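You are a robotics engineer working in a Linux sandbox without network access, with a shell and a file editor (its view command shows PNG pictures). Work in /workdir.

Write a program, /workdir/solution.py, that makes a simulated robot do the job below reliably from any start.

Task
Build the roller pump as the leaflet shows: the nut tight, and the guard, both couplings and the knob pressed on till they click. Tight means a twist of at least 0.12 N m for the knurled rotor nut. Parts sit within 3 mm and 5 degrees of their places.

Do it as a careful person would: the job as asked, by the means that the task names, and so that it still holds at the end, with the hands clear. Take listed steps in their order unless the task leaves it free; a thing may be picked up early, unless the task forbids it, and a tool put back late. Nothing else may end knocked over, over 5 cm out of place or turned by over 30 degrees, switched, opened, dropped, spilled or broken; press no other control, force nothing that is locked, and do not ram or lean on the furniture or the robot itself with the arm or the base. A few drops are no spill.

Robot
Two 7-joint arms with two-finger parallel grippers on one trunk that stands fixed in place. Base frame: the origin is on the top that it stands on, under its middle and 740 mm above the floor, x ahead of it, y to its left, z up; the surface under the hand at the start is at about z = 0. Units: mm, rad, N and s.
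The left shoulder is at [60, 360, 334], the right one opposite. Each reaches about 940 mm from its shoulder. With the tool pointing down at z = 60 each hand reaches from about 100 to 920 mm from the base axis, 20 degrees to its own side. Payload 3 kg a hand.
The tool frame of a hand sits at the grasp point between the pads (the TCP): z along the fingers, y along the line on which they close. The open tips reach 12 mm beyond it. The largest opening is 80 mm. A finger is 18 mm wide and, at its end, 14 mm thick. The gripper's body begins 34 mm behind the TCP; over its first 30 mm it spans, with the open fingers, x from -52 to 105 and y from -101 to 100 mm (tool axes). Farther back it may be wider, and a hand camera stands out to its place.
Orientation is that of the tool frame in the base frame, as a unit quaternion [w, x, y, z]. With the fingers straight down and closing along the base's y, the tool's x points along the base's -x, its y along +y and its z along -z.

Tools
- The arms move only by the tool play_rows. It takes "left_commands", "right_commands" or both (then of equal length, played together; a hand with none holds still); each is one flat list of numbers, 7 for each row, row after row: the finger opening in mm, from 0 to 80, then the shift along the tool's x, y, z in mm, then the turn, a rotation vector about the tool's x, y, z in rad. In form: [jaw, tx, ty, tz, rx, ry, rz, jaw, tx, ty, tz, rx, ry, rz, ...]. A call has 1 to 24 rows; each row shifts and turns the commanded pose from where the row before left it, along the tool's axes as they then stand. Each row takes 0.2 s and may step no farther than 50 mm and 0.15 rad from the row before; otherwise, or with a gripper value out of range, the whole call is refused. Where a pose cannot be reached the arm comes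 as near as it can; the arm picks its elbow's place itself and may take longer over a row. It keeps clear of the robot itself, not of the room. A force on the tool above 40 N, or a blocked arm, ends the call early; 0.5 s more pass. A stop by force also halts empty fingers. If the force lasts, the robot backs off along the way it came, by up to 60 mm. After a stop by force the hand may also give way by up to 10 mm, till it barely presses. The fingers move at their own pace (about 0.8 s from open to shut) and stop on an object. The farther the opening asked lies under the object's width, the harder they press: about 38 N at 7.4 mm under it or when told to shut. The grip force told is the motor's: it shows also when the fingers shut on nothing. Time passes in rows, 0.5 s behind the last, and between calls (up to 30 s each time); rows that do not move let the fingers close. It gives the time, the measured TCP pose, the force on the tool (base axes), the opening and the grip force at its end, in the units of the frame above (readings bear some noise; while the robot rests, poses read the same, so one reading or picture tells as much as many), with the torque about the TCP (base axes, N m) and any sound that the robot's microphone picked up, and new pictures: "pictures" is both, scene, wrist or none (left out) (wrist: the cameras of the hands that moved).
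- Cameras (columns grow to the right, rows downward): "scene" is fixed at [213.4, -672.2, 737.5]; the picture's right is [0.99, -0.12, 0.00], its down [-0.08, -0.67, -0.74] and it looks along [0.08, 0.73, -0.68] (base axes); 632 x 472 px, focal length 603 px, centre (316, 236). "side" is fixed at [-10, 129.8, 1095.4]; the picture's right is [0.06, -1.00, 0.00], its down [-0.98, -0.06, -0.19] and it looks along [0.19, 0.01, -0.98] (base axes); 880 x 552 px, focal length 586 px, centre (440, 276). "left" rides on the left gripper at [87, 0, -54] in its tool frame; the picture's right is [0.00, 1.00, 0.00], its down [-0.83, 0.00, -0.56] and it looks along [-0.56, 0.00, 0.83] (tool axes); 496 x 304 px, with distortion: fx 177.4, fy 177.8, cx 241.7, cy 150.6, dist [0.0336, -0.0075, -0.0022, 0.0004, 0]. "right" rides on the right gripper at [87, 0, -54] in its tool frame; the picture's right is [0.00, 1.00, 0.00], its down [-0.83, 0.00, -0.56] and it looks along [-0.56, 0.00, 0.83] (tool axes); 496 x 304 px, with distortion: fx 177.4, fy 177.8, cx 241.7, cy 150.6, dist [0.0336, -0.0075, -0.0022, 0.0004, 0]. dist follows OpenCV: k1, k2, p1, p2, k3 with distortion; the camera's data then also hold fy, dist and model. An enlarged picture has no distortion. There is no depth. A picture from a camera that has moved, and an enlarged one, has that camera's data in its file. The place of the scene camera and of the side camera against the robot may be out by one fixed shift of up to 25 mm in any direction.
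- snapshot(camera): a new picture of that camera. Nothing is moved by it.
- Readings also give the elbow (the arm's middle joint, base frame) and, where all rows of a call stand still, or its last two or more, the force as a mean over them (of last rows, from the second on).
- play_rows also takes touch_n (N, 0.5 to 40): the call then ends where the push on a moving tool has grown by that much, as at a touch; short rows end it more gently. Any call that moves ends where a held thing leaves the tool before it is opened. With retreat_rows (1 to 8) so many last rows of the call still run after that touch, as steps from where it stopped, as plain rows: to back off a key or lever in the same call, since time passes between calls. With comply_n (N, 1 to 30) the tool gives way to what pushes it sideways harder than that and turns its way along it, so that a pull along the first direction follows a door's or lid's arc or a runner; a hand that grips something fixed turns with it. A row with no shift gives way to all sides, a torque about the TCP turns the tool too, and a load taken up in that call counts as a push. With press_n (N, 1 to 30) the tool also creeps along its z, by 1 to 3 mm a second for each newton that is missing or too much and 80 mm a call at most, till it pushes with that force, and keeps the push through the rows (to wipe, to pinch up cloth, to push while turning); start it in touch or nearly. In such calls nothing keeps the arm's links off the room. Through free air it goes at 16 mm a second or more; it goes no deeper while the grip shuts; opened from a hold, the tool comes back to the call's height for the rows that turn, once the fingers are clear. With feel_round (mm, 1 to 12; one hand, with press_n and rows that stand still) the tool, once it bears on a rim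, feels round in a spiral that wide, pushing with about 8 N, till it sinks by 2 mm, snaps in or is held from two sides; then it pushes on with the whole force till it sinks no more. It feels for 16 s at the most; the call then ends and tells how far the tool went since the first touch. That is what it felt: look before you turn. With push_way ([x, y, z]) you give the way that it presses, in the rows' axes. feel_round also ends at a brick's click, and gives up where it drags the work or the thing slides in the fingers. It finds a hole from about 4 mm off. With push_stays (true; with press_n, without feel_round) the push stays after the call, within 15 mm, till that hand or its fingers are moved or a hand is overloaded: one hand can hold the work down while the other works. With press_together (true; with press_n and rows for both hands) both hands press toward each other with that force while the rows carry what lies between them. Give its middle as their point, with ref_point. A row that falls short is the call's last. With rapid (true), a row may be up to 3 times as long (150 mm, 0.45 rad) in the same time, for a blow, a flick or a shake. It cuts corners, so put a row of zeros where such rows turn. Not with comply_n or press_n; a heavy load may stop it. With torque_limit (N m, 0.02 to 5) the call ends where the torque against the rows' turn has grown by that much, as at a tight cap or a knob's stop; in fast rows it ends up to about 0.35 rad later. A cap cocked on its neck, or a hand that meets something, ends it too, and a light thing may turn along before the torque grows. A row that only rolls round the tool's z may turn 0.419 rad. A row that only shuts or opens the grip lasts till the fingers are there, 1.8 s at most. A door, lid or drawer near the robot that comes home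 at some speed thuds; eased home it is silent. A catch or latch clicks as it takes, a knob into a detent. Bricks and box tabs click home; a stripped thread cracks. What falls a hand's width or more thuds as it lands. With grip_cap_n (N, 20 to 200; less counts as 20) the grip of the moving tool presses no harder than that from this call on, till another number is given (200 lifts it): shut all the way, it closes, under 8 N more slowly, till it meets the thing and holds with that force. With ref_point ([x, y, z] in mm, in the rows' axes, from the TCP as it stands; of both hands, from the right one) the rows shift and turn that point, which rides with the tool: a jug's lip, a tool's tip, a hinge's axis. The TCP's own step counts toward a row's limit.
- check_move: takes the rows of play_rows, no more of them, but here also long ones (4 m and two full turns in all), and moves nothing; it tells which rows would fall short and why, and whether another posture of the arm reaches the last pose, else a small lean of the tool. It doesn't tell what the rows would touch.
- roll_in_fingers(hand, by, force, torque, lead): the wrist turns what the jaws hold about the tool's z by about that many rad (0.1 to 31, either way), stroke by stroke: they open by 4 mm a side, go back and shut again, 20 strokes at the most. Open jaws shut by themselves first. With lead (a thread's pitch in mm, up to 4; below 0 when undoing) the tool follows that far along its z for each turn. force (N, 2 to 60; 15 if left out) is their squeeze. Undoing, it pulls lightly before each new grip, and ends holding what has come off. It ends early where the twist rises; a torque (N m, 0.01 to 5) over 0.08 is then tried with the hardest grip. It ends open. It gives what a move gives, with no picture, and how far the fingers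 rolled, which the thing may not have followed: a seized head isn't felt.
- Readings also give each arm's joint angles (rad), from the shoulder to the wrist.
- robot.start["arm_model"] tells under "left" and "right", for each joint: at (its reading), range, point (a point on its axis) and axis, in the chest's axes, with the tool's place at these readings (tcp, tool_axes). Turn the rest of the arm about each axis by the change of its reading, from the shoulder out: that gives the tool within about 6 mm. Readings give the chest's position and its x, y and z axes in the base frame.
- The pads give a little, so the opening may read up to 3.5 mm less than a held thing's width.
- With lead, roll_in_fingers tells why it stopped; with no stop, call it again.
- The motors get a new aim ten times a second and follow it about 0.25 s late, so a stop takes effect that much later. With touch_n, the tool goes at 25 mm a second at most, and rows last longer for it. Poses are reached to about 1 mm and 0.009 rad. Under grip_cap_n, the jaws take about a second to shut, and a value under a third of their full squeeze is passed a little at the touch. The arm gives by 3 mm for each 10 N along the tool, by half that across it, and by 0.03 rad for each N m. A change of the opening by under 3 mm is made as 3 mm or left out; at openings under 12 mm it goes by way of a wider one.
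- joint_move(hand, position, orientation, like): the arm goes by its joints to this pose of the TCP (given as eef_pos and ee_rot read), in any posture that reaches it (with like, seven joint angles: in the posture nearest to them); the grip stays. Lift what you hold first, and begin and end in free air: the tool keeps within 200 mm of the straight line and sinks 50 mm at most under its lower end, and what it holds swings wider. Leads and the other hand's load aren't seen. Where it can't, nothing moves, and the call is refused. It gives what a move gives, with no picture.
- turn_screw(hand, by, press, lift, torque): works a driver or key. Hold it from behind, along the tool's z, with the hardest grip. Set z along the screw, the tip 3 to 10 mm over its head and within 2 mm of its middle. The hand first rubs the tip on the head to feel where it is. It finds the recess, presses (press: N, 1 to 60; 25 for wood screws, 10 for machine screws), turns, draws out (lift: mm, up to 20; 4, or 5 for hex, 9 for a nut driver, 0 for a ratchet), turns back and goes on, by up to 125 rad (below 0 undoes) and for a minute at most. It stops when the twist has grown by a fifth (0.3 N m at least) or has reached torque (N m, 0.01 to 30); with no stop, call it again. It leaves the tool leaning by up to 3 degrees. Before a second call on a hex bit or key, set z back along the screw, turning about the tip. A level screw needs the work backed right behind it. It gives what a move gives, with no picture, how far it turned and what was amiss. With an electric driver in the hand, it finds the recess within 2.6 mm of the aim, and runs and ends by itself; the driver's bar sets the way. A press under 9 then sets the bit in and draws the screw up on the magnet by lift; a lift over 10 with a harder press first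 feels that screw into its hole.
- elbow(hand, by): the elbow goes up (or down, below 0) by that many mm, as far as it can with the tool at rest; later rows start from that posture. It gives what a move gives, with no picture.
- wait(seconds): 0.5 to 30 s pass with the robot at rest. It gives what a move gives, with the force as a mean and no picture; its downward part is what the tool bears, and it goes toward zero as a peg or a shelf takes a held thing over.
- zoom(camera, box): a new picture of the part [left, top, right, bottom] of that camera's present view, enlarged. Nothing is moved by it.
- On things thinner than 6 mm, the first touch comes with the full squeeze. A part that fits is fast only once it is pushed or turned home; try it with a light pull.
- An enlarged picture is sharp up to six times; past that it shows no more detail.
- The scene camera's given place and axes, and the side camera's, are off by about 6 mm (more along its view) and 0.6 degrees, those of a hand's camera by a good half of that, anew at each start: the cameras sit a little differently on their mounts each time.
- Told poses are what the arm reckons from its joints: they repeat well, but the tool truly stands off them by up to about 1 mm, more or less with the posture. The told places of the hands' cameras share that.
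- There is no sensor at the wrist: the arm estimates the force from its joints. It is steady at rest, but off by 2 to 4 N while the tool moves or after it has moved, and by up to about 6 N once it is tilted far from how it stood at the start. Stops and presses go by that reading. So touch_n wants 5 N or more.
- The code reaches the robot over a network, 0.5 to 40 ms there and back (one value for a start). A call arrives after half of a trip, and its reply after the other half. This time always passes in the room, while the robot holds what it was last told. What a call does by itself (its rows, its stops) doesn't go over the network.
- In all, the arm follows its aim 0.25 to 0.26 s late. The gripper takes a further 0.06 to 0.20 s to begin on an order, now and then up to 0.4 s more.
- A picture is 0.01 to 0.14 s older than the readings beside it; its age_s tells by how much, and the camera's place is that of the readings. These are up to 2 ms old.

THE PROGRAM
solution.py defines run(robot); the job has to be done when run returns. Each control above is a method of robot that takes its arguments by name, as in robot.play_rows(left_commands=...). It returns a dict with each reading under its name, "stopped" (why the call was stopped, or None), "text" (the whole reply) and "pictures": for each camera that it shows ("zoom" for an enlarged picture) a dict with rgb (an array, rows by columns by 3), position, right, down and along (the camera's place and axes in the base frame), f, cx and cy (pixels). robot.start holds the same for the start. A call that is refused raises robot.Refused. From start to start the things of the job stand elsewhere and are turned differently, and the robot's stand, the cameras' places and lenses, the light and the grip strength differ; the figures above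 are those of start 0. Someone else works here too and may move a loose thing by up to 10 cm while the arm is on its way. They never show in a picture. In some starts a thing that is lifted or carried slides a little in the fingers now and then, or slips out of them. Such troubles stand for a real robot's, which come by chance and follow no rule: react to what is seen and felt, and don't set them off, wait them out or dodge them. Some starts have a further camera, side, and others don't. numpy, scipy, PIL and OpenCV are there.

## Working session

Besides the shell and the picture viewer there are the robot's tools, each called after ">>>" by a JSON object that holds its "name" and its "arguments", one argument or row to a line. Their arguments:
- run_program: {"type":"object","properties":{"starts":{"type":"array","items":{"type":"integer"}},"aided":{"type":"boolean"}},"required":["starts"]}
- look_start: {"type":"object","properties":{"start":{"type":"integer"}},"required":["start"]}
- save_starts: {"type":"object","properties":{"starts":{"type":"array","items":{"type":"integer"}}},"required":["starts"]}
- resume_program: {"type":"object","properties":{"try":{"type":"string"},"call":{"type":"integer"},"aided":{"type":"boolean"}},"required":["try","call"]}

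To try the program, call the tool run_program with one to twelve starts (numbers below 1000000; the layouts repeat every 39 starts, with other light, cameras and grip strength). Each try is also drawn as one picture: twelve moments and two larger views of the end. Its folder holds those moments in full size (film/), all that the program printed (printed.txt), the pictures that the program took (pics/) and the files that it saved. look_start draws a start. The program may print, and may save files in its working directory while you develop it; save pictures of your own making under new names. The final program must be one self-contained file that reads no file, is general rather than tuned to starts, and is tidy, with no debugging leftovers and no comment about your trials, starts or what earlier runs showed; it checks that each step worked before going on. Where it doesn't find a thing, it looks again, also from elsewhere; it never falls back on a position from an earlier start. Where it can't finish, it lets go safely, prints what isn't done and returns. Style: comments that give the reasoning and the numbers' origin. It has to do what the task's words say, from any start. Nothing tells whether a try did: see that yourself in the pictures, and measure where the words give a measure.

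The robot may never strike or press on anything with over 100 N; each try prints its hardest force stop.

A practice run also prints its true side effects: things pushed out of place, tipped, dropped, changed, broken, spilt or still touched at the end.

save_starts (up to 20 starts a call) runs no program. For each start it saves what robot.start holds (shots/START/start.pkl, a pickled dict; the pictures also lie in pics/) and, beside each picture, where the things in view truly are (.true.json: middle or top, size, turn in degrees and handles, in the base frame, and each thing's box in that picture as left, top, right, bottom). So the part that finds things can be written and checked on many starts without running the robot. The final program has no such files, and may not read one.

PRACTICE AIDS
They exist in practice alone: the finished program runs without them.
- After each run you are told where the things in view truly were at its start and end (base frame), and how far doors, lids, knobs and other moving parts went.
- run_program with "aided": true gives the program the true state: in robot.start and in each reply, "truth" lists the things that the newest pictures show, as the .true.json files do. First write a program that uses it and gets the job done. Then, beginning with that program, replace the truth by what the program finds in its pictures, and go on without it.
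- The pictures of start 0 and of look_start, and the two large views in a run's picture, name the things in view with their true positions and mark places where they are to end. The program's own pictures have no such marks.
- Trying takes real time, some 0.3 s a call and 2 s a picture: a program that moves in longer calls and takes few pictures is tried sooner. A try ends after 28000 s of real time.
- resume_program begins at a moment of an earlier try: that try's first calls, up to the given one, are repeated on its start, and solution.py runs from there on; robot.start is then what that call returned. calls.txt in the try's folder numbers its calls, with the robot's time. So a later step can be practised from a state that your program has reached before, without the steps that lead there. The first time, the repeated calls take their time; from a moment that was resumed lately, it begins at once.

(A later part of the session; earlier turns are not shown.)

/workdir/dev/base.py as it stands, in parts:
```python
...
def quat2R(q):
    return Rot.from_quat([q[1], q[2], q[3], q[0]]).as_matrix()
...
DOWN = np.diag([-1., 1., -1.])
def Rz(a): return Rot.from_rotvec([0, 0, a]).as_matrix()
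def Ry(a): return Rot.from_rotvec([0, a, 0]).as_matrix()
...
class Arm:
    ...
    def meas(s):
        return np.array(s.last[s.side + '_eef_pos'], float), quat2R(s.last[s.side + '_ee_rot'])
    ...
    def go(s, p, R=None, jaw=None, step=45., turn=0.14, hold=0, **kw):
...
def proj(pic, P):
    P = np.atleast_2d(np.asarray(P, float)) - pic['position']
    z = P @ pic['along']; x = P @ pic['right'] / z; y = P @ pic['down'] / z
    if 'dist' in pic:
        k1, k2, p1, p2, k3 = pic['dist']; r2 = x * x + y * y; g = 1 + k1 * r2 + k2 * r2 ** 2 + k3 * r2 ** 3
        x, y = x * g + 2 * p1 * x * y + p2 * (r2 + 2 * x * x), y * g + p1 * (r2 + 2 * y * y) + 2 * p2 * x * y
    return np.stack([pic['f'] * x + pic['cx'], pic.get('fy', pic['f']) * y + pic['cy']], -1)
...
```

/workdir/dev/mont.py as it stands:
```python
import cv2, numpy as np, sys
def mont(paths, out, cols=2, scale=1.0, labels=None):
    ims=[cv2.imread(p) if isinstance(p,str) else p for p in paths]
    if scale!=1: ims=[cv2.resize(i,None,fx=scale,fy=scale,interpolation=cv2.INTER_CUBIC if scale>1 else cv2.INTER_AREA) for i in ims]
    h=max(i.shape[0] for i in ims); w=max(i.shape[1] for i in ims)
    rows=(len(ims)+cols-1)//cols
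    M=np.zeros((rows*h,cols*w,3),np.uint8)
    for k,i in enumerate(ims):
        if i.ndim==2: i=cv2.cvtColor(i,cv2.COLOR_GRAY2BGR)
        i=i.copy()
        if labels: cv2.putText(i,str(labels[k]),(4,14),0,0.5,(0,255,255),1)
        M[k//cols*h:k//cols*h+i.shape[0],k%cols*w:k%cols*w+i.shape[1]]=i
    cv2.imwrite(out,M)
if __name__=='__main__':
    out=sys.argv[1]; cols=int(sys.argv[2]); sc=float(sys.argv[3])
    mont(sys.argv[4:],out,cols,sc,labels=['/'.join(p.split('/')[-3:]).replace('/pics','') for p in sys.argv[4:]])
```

View /workdir/view/a.png

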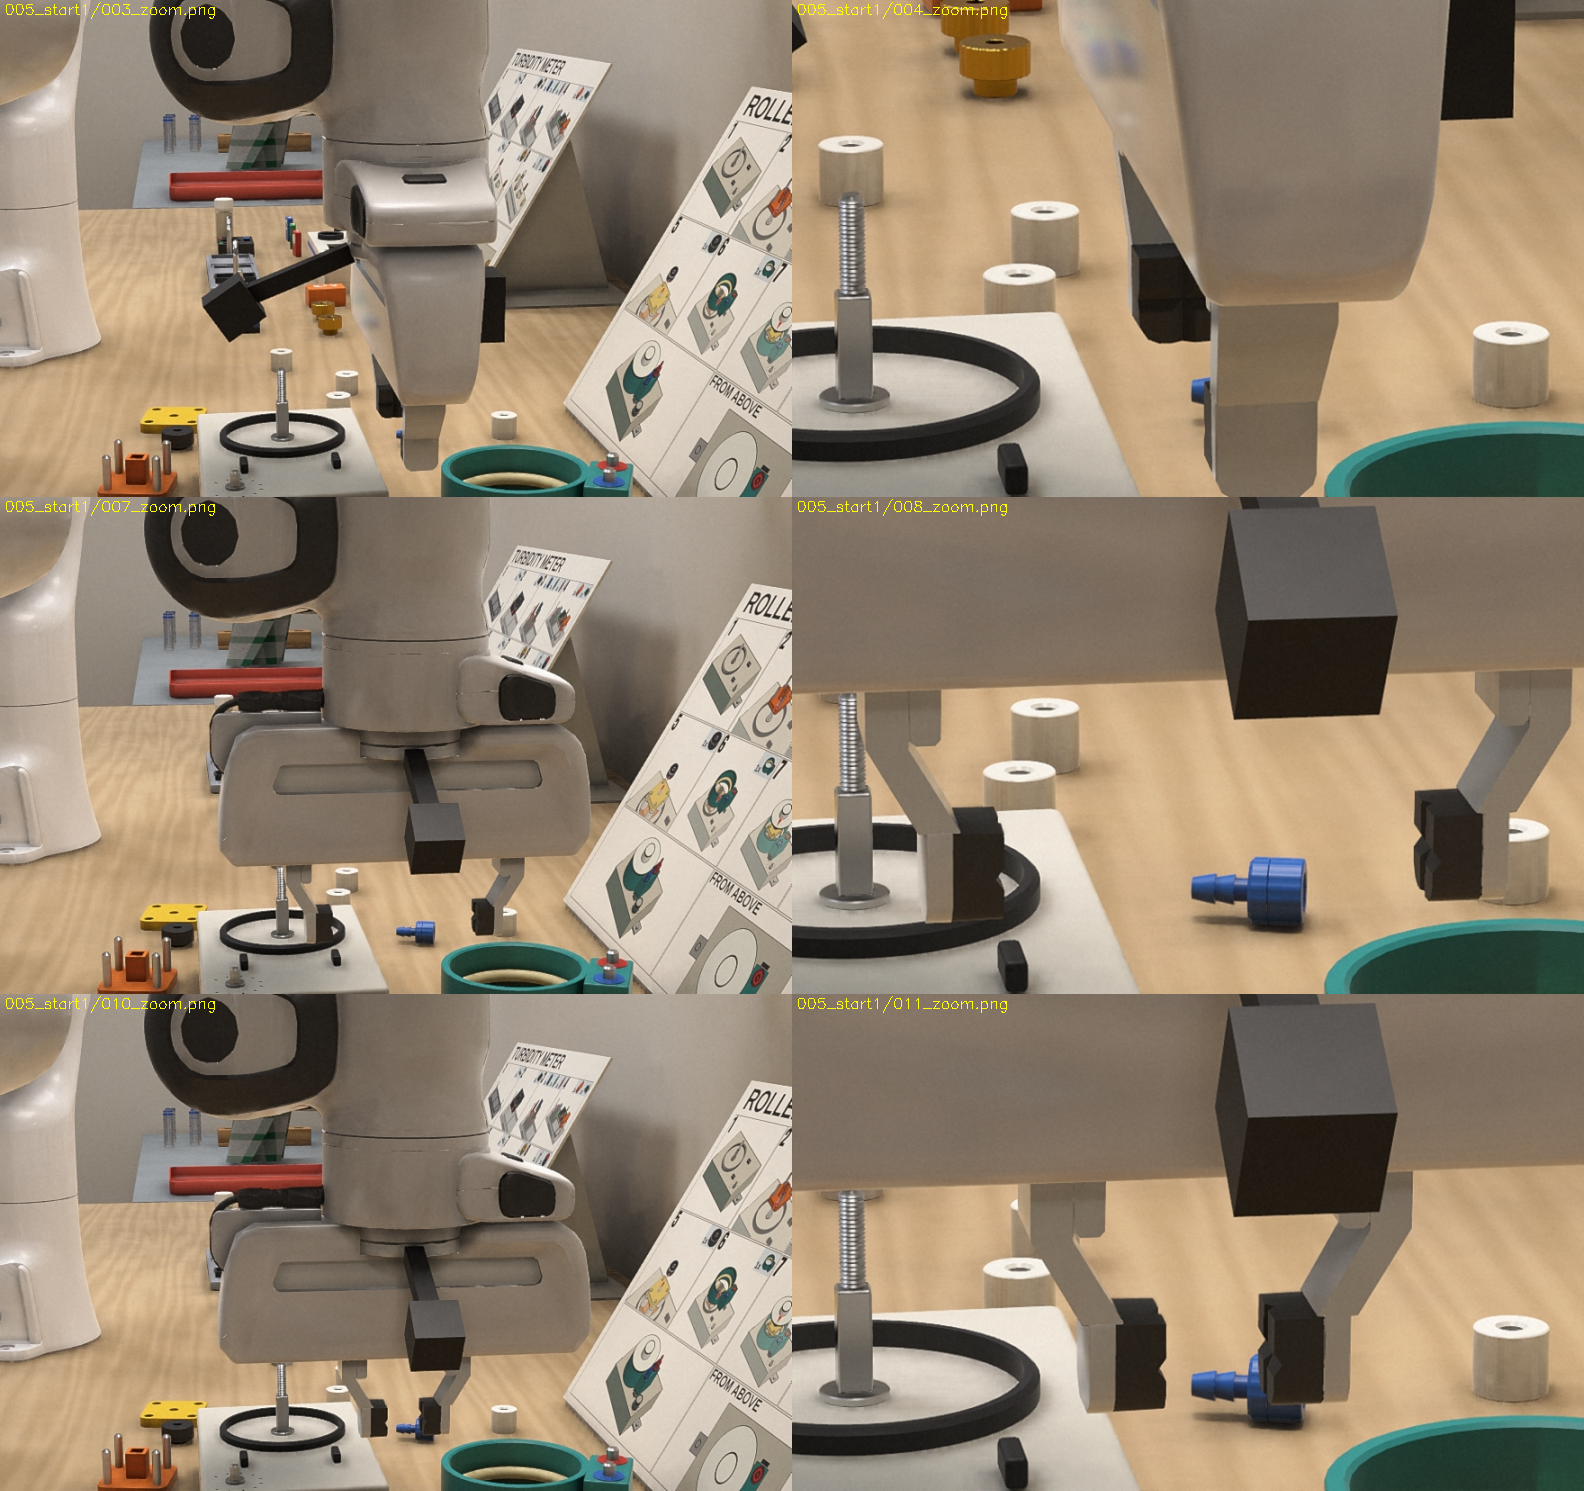

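```bash
cd /workdir; cat >> dev/base.py <<'E'
def ray(pic, uv):
    uv = np.atleast_2d(np.asarray(uv, float))
    x = (uv[:, 0] - pic['cx']) / pic['f']; y = (uv[:, 1] - pic['cy']) / pic.get('fy', pic['f'])
    if 'dist' in pic:
        q = cv2.undistortPoints(np.stack([x, y], -1)[:, None], np.eye(3), np.array(pic['dist']))[:, 0]; x, y = q.T
    return np.asarray(pic['along']) + x[:, None] * np.asarray(pic['right']) + y[:, None] * np.asarray(pic['down'])
def onplane(pic, uv, z):
    d = ray(pic, uv); return pic['position'] + d * ((z - pic['position'][2]) / d[:, 2])[:, None]
E
python3 - <<'E'
import pickle, numpy as np, sys
sys.path.insert(0,'dev')
from base import *
st=pickle.load(open('shots/0/start.pkl','rb'))
print(onplane(st['pictures']['side'],[[485,252],[535,273],[381,217],[387,243]],40), onplane(st['pictures']['side'],[[381,217],[387,243]],18))
print(onplane(st['pictures']['scene'],[[281,248],[262,292]],40))
E
cat dev/base.py > solution.py; cat >> solution.py <<'E'

LOG = []
def shot(robot, arm, P, half, tag):
    p, R = arm.meas()
    pic = dict(robot.start['pictures'][arm.side])
    pic['position'] = p + R @ [86.6, 0, -53.6]; pic['along'] = R @ [-0.563, 0, 0.826]; pic['right'] = R @ [0, 1, 0]; pic['down'] = R @ [-0.826, 0, -0.563]
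    uv = proj(pic, P)[0]; d = (np.asarray(P) - pic['position']) @ pic['along']
    H, W = pic['rgb'].shape[:2]
    h = half * pic['f'] / d; w = h * W / H
    box = [max(0, uv[0] - w), max(0, uv[1] - h), min(W, uv[0] + w), min(H, uv[1] + h)]
    o = robot.zoom(camera=arm.side, box=[int(round(b)) for b in box])
    z = o['pictures']['zoom']
    LOG.append(dict(tag=tag, pic=z, box=box, read={k: v for k, v in arm.last.items() if k not in ('pictures', 'text')}, zread={k: v for k, v in o.items() if k not in ('pictures',)}, side=arm.side))
def run(robot):
    r = Arm(robot, 'right'); l = Arm(robot, 'left')
    S = np.array([222, 66, 40.])
    r.go([400, 0, 300], DOWN)
    r.go([300, 66, 200], DOWN)
    for jaw in (80, 50, 20, 0):
        r.go(r.p, jaw=jaw, hold=6)
        p, R = r.meas()
        if jaw > 30:
            for sg in (-1, 1): shot(robot, r, p + R @ [0, sg * (jaw / 2 + 5), 0], 17, f'finger{jaw}')
        else: shot(robot, r, p, 17, f'finger{jaw}')
    r.go(r.p, jaw=80, hold=4)
    for yaw, tilt, off, z in ((0, 0, 40, 120), (0, 0, 0, 110), (0, 0, 70, 160), (0.8, 0, 40, 120), (1.57, 0, 40, 120), (1.57, 0, 0, 110), (2.4, 0, 40, 120), (3.14, 0, 40, 120), (3.14, 0, 0, 110), (3.14, 0.45, 30, 130), (1.57, 0.45, 30, 130), (1.57, -0.3, 0, 130)):
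        R = Rz(yaw) @ DOWN @ Ry(tilt)
        o = r.go(S * [1, 1, 0] + Rz(yaw) @ [off, 0, z], R, hold=3)
        print(o['right_eef_pos'], o['right_joint angles'])
        shot(robot, r, S, 50, 'ring')
        shot(robot, r, S + [0, 0, 25], 30, 'stud')
    pickle.dump(LOG, open('log.pkl', 'wb'))
E
```

```text
[[243.02590308  62.82142055  40.        ]
 [209.41542129 -30.73641642  40.        ]
 [297.60452705 260.23780917  40.        ]
 [248.43231034 244.96692295  40.        ]] [[304.01659792 262.95680841  18.        ]
 [253.81937764 247.36759786  18.        ]]
[[239.25096942  59.06630303  40.        ]
 [202.77488916 -36.14938746  40.        ]]
```

```bash
cd /workdir; sed -i 's/S = np.array(\[222, 66, 40.\])/S = np.array([227, 73, 40.])/' solution.py
```

```text
(no output)
```

>>> {"name": "run_program", "arguments": {
  "starts": [0]
}}

```text
start 0: the program ran to its end; ended at 38 s after 49 calls; force stops 0; side effects: none; picture: runs/006_start0/film.png
truly, at the start (base frame, mm): pump rotor middle [331.0, 211.0, 16.0], turned 114.0 degrees; nylon roller middle [493.0, 401.0, 9.0], turned 140.0 degrees; nylon roller middle [240.0, 258.0, 9.0], turned 47.0 degrees; nylon roller middle [91.0, 52.0, 9.0], turned -134.0 degrees; nylon roller middle [289.0, 275.0, 9.0], turned 88.0 degrees; rotor plate middle [193.0, 341.0, 4.0], turned -87.0 degrees; hose cassette middle [357.0, 73.0, 25.0], turned -58.0 degrees; knurled rotor nut middle [438.0, 219.0, 7.0], turned -84.0 degrees; rotor guard middle [249.0, -219.0, 12.0], turned 166.0 degrees; inlet coupling middle [140.0, 176.0, 9.0], turned 157.0 degrees; outlet coupling middle [304.0, -74.0, 9.0], turned -158.0 degrees; speed knob middle [382.0, -204.0, 9.0], turned 48.0 degrees; pump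 leaflet middle [573.0, 34.0, 133.0], turned -89.0 degrees; thumb nut middle [310.0, 555.0, 9.0], turned 90.0 degrees; reading knob middle [385.0, 640.0, 9.0], turned 90.0 degrees; thumb nut middle [310.0, 620.0, 9.0], turned 90.0 degrees
truly, at the end (base frame, mm): pump rotor middle [331.0, 211.0, 16.0], turned 114.0 degrees; nylon roller middle [493.0, 401.0, 9.0], turned 140.0 degrees; nylon roller middle [240.0, 258.0, 9.0], turned 47.0 degrees; nylon roller middle [91.0, 52.0, 9.0], turned -134.0 degrees; nylon roller middle [289.0, 275.0, 9.0], turned 88.0 degrees; rotor plate middle [193.0, 341.0, 4.0], turned -87.0 degrees; hose cassette middle [357.0, 73.0, 25.0], turned -58.0 degrees; knurled rotor nut middle [438.0, 219.0, 7.0], turned -84.0 degrees; rotor guard middle [249.0, -219.0, 12.0], turned 166.0 degrees; inlet coupling middle [140.0, 176.0, 9.0], turned 157.0 degrees; outlet coupling middle [304.0, -74.0, 9.0], turned -158.0 degrees; speed knob middle [382.0, -204.0, 9.0], turned 48.0 degrees; pump leaflet middle [573.0, 34.0, 133.0], turned -89.0 degrees; thumb nut middle [310.0, 555.0, 9.0], turned 90.0 degrees; reading knob middle [385.0, 640.0, 9.0], turned 90.0 degrees; thumb nut middle [310.0, 620.0, 9.0], turned 90.0 degrees
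[266.5, 72.7, 119.7] [0.803, 0.199, 0.307, 2.47, -0.127, 0.485, 1.216]
[226.9, 72.9, 110.5] [0.853, 0.192, 0.328, 2.52, -0.143, 0.443, 1.304]
[296.7, 71.9, 160.2] [0.756, 0.127, 0.309, 2.421, -0.068, 0.6, 1.117]
[254.8, 101.2, 120.1] [0.747, 0.257, 0.403, 2.395, -0.204, 0.52, 0.517]
[226.6, 112.1, 119.7] [0.667, 0.278, 0.538, 2.391, -0.29, 0.527, -0.133]
[226.4, 72.8, 109.5] [0.621, 0.216, 0.545, 2.517, -0.265, 0.45, -0.175]
[197.2, 99.3, 120.3] [0.538, 0.251, 0.703, 2.461, -0.34, 0.51, -0.874]
[186.3, 72.6, 120.5] [0.4, 0.195, 0.838, 2.557, -0.33, 0.473, -1.614]
[227.2, 72.2, 109.7] [0.38, 0.264, 0.764, 2.508, -0.407, 0.476, -1.648]
[197.4, 72.6, 130.0] [0.705, 0.145, 0.62, 2.532, -1.007, 0.627, -0.951]
[226.9, 102.2, 130.2] [0.761, 0.424, 0.525, 2.079, -0.353, 1.166, -0.058]
[227.3, 72.0, 130.1] [0.368, 0.155, 0.81, 2.691, 0.124, 0.065, -0.541]
```

```bash
cd /workdir; d=$(ls -d runs/* | tail -1); echo $d; python3 dev/mont.py view/a.png 3 1 $(ls $d/pics/*zoom.png | head -12)
```

```text
runs/006_start0
```

View /workdir/view/a.png

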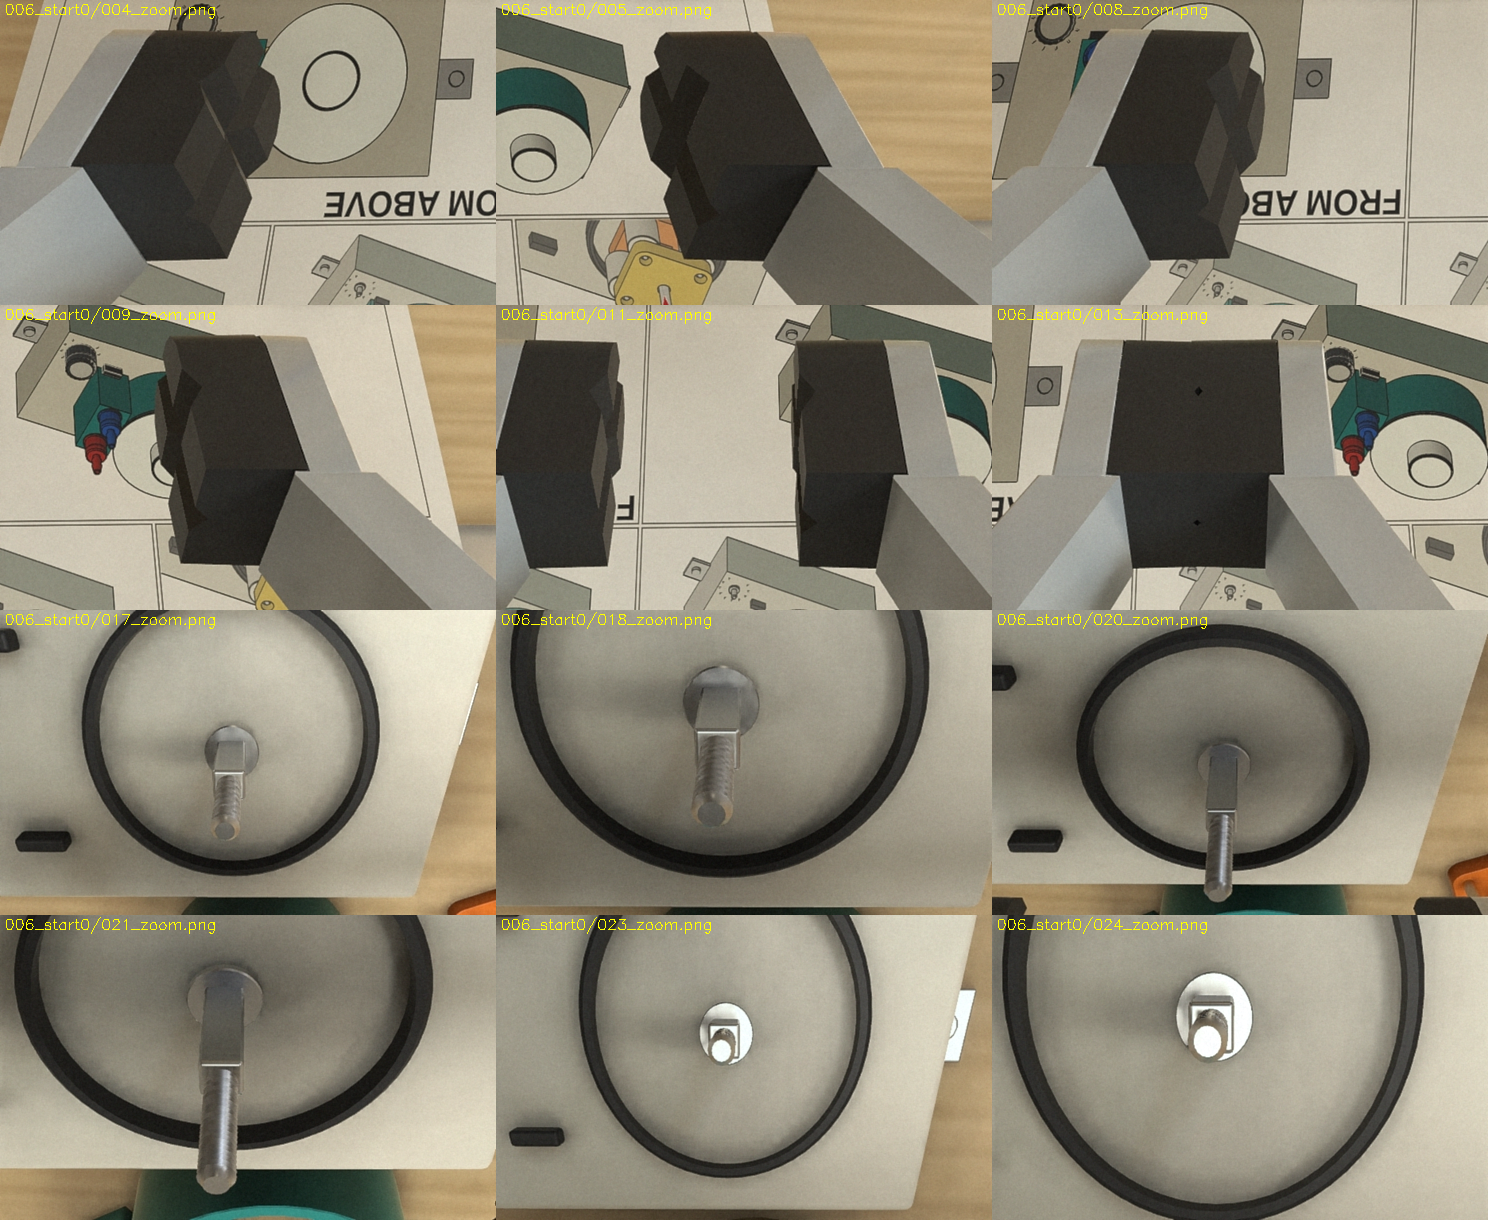

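```bash
cd /workdir; python3 - <<'E'
import pickle, numpy as np, sys
sys.path.insert(0,'dev')
from base import *
np.set_printoptions(precision=3,suppress=True,linewidth=200)
L=pickle.load(open('runs/006_start0/log.pkl','rb'))
print(L[0]['zread'])
for e in L[::2]:
    p=e['pic']; R=quat2R(e['read']['right_ee_rot']); t=np.array(e['read']['right_eef_pos'])
    print(e['tag'],R.T@(p['position']-t),R.T@p['along'],R.T@p['right'],p['f'],p['cx'],p['cy'],e['box'],e['read']['right_gripper_width'])
E
```

```text
{'stopped': None, 'text': '4.74 times; it has an f, cx and cy of its own', '4.74 times; it has an f, cx and cy of its own': ''}
finger80 [ 86.5  -0.7 -53.5] [-0.564 -0.001  0.826] [0.001 1.    0.002] 840.7 652.3 -221.6 [np.float64(102.10352363200906), np.float64(197.90232267905), np.float64(207.88762606572755), np.float64(262.73774029971617)] 80.0
finger50 [ 86.5  -0.6 -53.6] [-0.563 -0.001  0.826] [0.001 1.    0.002] 840.5 518.2 -222.0 [np.float64(131.2075761933358), np.float64(197.6746486124248), np.float64(236.99167862705428), np.float64(262.510066233091)] 50.0
finger20 [ 86.6  -0.6 -53.4] [-0.564 -0.001  0.826] [0.001 1.    0.002] 833.5 246.8 -215.0 [np.float64(188.82197126918922), np.float64(197.49031968726453), np.float64(294.60607370290774), np.float64(262.3257373079307)] 20.0
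ring [ 86.602  -0.727 -53.7  ] [-0.564 -0.002  0.826] [-0.001  1.     0.002] 419.6 247.3 262.8 [np.float64(136.27187047042554), np.float64(38.45024613674583), np.float64(348.1257190475922), np.float64(168.29615332920287)] 79.6
ring [ 86.2  -1.1 -53.5] [-0.563 -0.001  0.826] [0.001 1.    0.002] 464.8 248.5 147.2 [np.float64(146.17734060189238), np.float64(94.03328955818844), np.float64(337.45713963741014), np.float64(211.26929541866704)] 79.6
ring [ 86.401  -0.427 -53.7  ] [-0.563 -0.002  0.826] [-0.001  1.     0.002] 471.0 243.4 400.0 [np.float64(148.6319727815731), 0, np.float64(337.71735650619985), np.float64(109.83696001279698)] 79.6
ring [ 87.101  -0.356 -53.232] [-0.562 -0.002  0.827] [-0.001  1.     0.001] 421.5 246.2 263.2 [np.float64(136.67055910213145), np.float64(38.36901530327587), np.float64(348.00601231233185), np.float64(167.89719630307616)] 79.6
ring [ 87.3   -0.25 -53.2 ] [-0.561 -0.002  0.828] [0.001 1.    0.002] 421.5 248.5 260.9 [np.float64(135.72544216093905), np.float64(39.06802498813893), np.float64(347.23021463567403), np.float64(168.6999823113636)] 79.6
ring [ 87.5    -0.052 -53.8  ] [-0.561 -0.002  0.828] [0.    1.    0.002] 462.5 249.7 144.7 [np.float64(145.0965913641461), np.float64(94.50590579604003), np.float64(337.3528345014237), np.float64(212.34037739630693)] 79.6
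ring [ 87.115   0.838 -53.238] [-0.561 -0.     0.828] [-0.  1.  0.] 421.4 250.8 263.2 [np.float64(135.22755938026398), np.float64(38.27236049304835), np.float64(346.29821918330026), np.float64(167.63824875942544)] 79.6
ring [ 86.815   0.627 -53.153] [-0.561  0.001  0.828] [ 0.     1.    -0.001] 419.5 249.6 265.0 [np.float64(135.3854448976807), np.float64(37.03539930942132), np.float64(346.7740072360123), np.float64(166.59613106517298)] 79.6
ring [ 86.6     0.707 -53.599] [-0.56   0.001  0.828] [ 0.     1.    -0.001] 461.7 249.7 146.0 [np.float64(144.56993011707817), np.float64(94.43568837615965), np.float64(336.6187646073077), np.float64(212.14303854759066)] 79.6
ring [ 86.288   0.543 -53.621] [-0.561  0.001  0.828] [ 0.001  1.    -0.001] 543.4 248.6 157.1 [np.float64(159.6358638387677), np.float64(99.4370278261363), np.float64(322.5883242461586), np.float64(199.31111646292428)] 79.6
ring [ 86.982  -0.301 -53.101] [-0.561 -0.002  0.828] [0.    1.    0.002] 543.4 248.6 153.9 [np.float64(159.81956200862484), np.float64(99.82343744034509), np.float64(322.5582074562061), np.float64(199.56647819854007)] 79.6
ring [ 86.945  -0.177 -53.731] [-0.561 -0.002  0.828] [0.002 1.    0.003] 457.8 247.3 238.9 [np.float64(145.3111006239717), np.float64(57.31361686236221), np.float64(338.59122597540255), np.float64(175.7756291745295)] 79.6
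```

```bash
cd /workdir; python3 - <<'E'
s=open('solution.py').read()
i=s.index('LOG = []'); j=s.index('def run(robot)')
open('dev/base.py','a').write('\n'+s[i:j])
E
cat dev/base.py > solution.py; cat >> solution.py <<'E'

def run(robot):
    r = Arm(robot, 'right'); l = Arm(robot, 'left')
    r.go([400, -200, 300], DOWN)
    def views(a, name, P, half, vs):
        P = np.array(P, float)
        for yaw, off, z in vs:
            tgt = P * [1, 1, 0] + Rz(yaw) @ [off, 0, z]
            a.go([a.p[0], a.p[1], max(a.p[2], 130)]); a.go([tgt[0], tgt[1], max(z, 130)], Rz(yaw) @ DOWN)
            a.go(tgt, hold=3)
            shot(robot, a, P, half, name)
    views(r, 'guard', [249, -219, 12], 55, [(0, 50, 110), (1.57, -10, 50)])
    views(r, 'knob', [382, -204, 9], 20, [(1.57, 50, 60), (0, 0, 25)])
    views(r, 'outlet', [304, -74, 9], 18, [(1.57, 50, 70), (1.95, 0, 25), (0.38, -5, 100), (3.52, 0, 70)])
    views(r, 'cassette', [357, 73, 25], 62, [(3.14, 50, 130), (2.1, 0, 110), (0.55, 0, 110)])
    r.go([350, 0, 250]); r.go([400, -300, 300], DOWN)
    l.go([350, 300, 250], DOWN)
    views(l, 'rotor', [331, 211, 16], 32, [(0, 50, 90), (-1.57, 0, 60), (-0.4, 0, 60)])
    views(l, 'nut', [438, 219, 7], 17, [(0, 50, 60), (-1, 0, 50)])
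    views(l, 'roller', [493, 401, 9], 17, [(0, 40, 50), (0, 0, 20)])
    views(l, 'plate', [193, 341, 4], 32, [(3.14/2, 50, 70), (-1.57, 0, 40)])
    pickle.dump(LOG, open('log.pkl', 'wb'))
E
```

```text
(no output)
```

>>> {"name": "run_program", "arguments": {
  "starts": [0]
}}

```text
start 0: the program crashed; ended at 96 s after 80 calls; force stops 0; side effects: none; picture: runs/007_start0/film.png
truly, at the start (base frame, mm): pump rotor middle [331.0, 211.0, 16.0], turned 114.0 degrees; nylon roller middle [493.0, 401.0, 9.0], turned 140.0 degrees; nylon roller middle [240.0, 258.0, 9.0], turned 47.0 degrees; nylon roller middle [91.0, 52.0, 9.0], turned -134.0 degrees; nylon roller middle [289.0, 275.0, 9.0], turned 88.0 degrees; rotor plate middle [193.0, 341.0, 4.0], turned -87.0 degrees; hose cassette middle [357.0, 73.0, 25.0], turned -58.0 degrees; knurled rotor nut middle [438.0, 219.0, 7.0], turned -84.0 degrees; rotor guard middle [249.0, -219.0, 12.0], turned 166.0 degrees; inlet coupling middle [140.0, 176.0, 9.0], turned 157.0 degrees; outlet coupling middle [304.0, -74.0, 9.0], turned -158.0 degrees; speed knob middle [382.0, -204.0, 9.0], turned 48.0 degrees; pump leaflet middle [573.0, 34.0, 133.0], turned -89.0 degrees; thumb nut middle [310.0, 555.0, 9.0], turned 90.0 degrees; reading knob middle [385.0, 640.0, 9.0], turned 90.0 degrees; thumb nut middle [310.0, 620.0, 9.0], turned 90.0 degrees
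truly, at the end (base frame, mm): pump rotor middle [331.0, 211.0, 16.0], turned 114.0 degrees; nylon roller middle [493.0, 401.0, 9.0], turned 140.0 degrees; nylon roller middle [240.0, 258.0, 9.0], turned 47.0 degrees; nylon roller middle [91.0, 52.0, 9.0], turned -134.0 degrees; nylon roller middle [289.0, 275.0, 9.0], turned 88.0 degrees; rotor plate middle [193.0, 341.0, 4.0], turned -87.0 degrees; hose cassette middle [357.0, 73.0, 25.0], turned -58.0 degrees; knurled rotor nut middle [438.0, 219.0, 7.0], turned -84.0 degrees; rotor guard middle [249.0, -219.0, 12.0], turned 166.0 degrees; inlet coupling middle [140.0, 176.0, 9.0], turned 157.0 degrees; outlet coupling middle [304.0, -74.0, 9.0], turned -158.0 degrees; speed knob middle [382.0, -204.0, 9.0], turned 48.0 degrees; thumb nut middle [310.0, 555.0, 9.0], turned 90.0 degrees; display module middle [225.0, 585.0, 7.0], turned -90.0 degrees; thumb nut middle [310.0, 620.0, 9.0], turned 90.0 degrees; reading knob middle [385.0, 640.0, 9.0], turned 90.0 degrees
Traceback (most recent call last):
  File "solution.py", line 95, in run
    views(l, 'plate', [193, 341, 4], 32, [(3.14/2, 50, 70), (-1.57, 0, 40)])
    ~~~~~^^^^^^^^^^^^^^^^^^^^^^^^^^^^^^^^^^^^^^^^^^^^^^^^^^^^^^^^^^^^^^^^^^^
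  File "solution.py", line 85, in views
    shot(robot, a, P, half, name)
    ~~~~^^^^^^^^^^^^^^^^^^^^^^^^^
  File "solution.py", line 72, in shot
    o = robot.zoom(camera=arm.side, box=[int(round(b)) for b in box])
Refused: -6 is not a number from 0 to 304
```

```bash
cd /workdir; d=$(ls -d runs/* | tail -1); echo $d; python3 dev/mont.py view/a.png 4 1 $(ls $d/pics/*zoom.png)
```

```text
runs/007_start0
```

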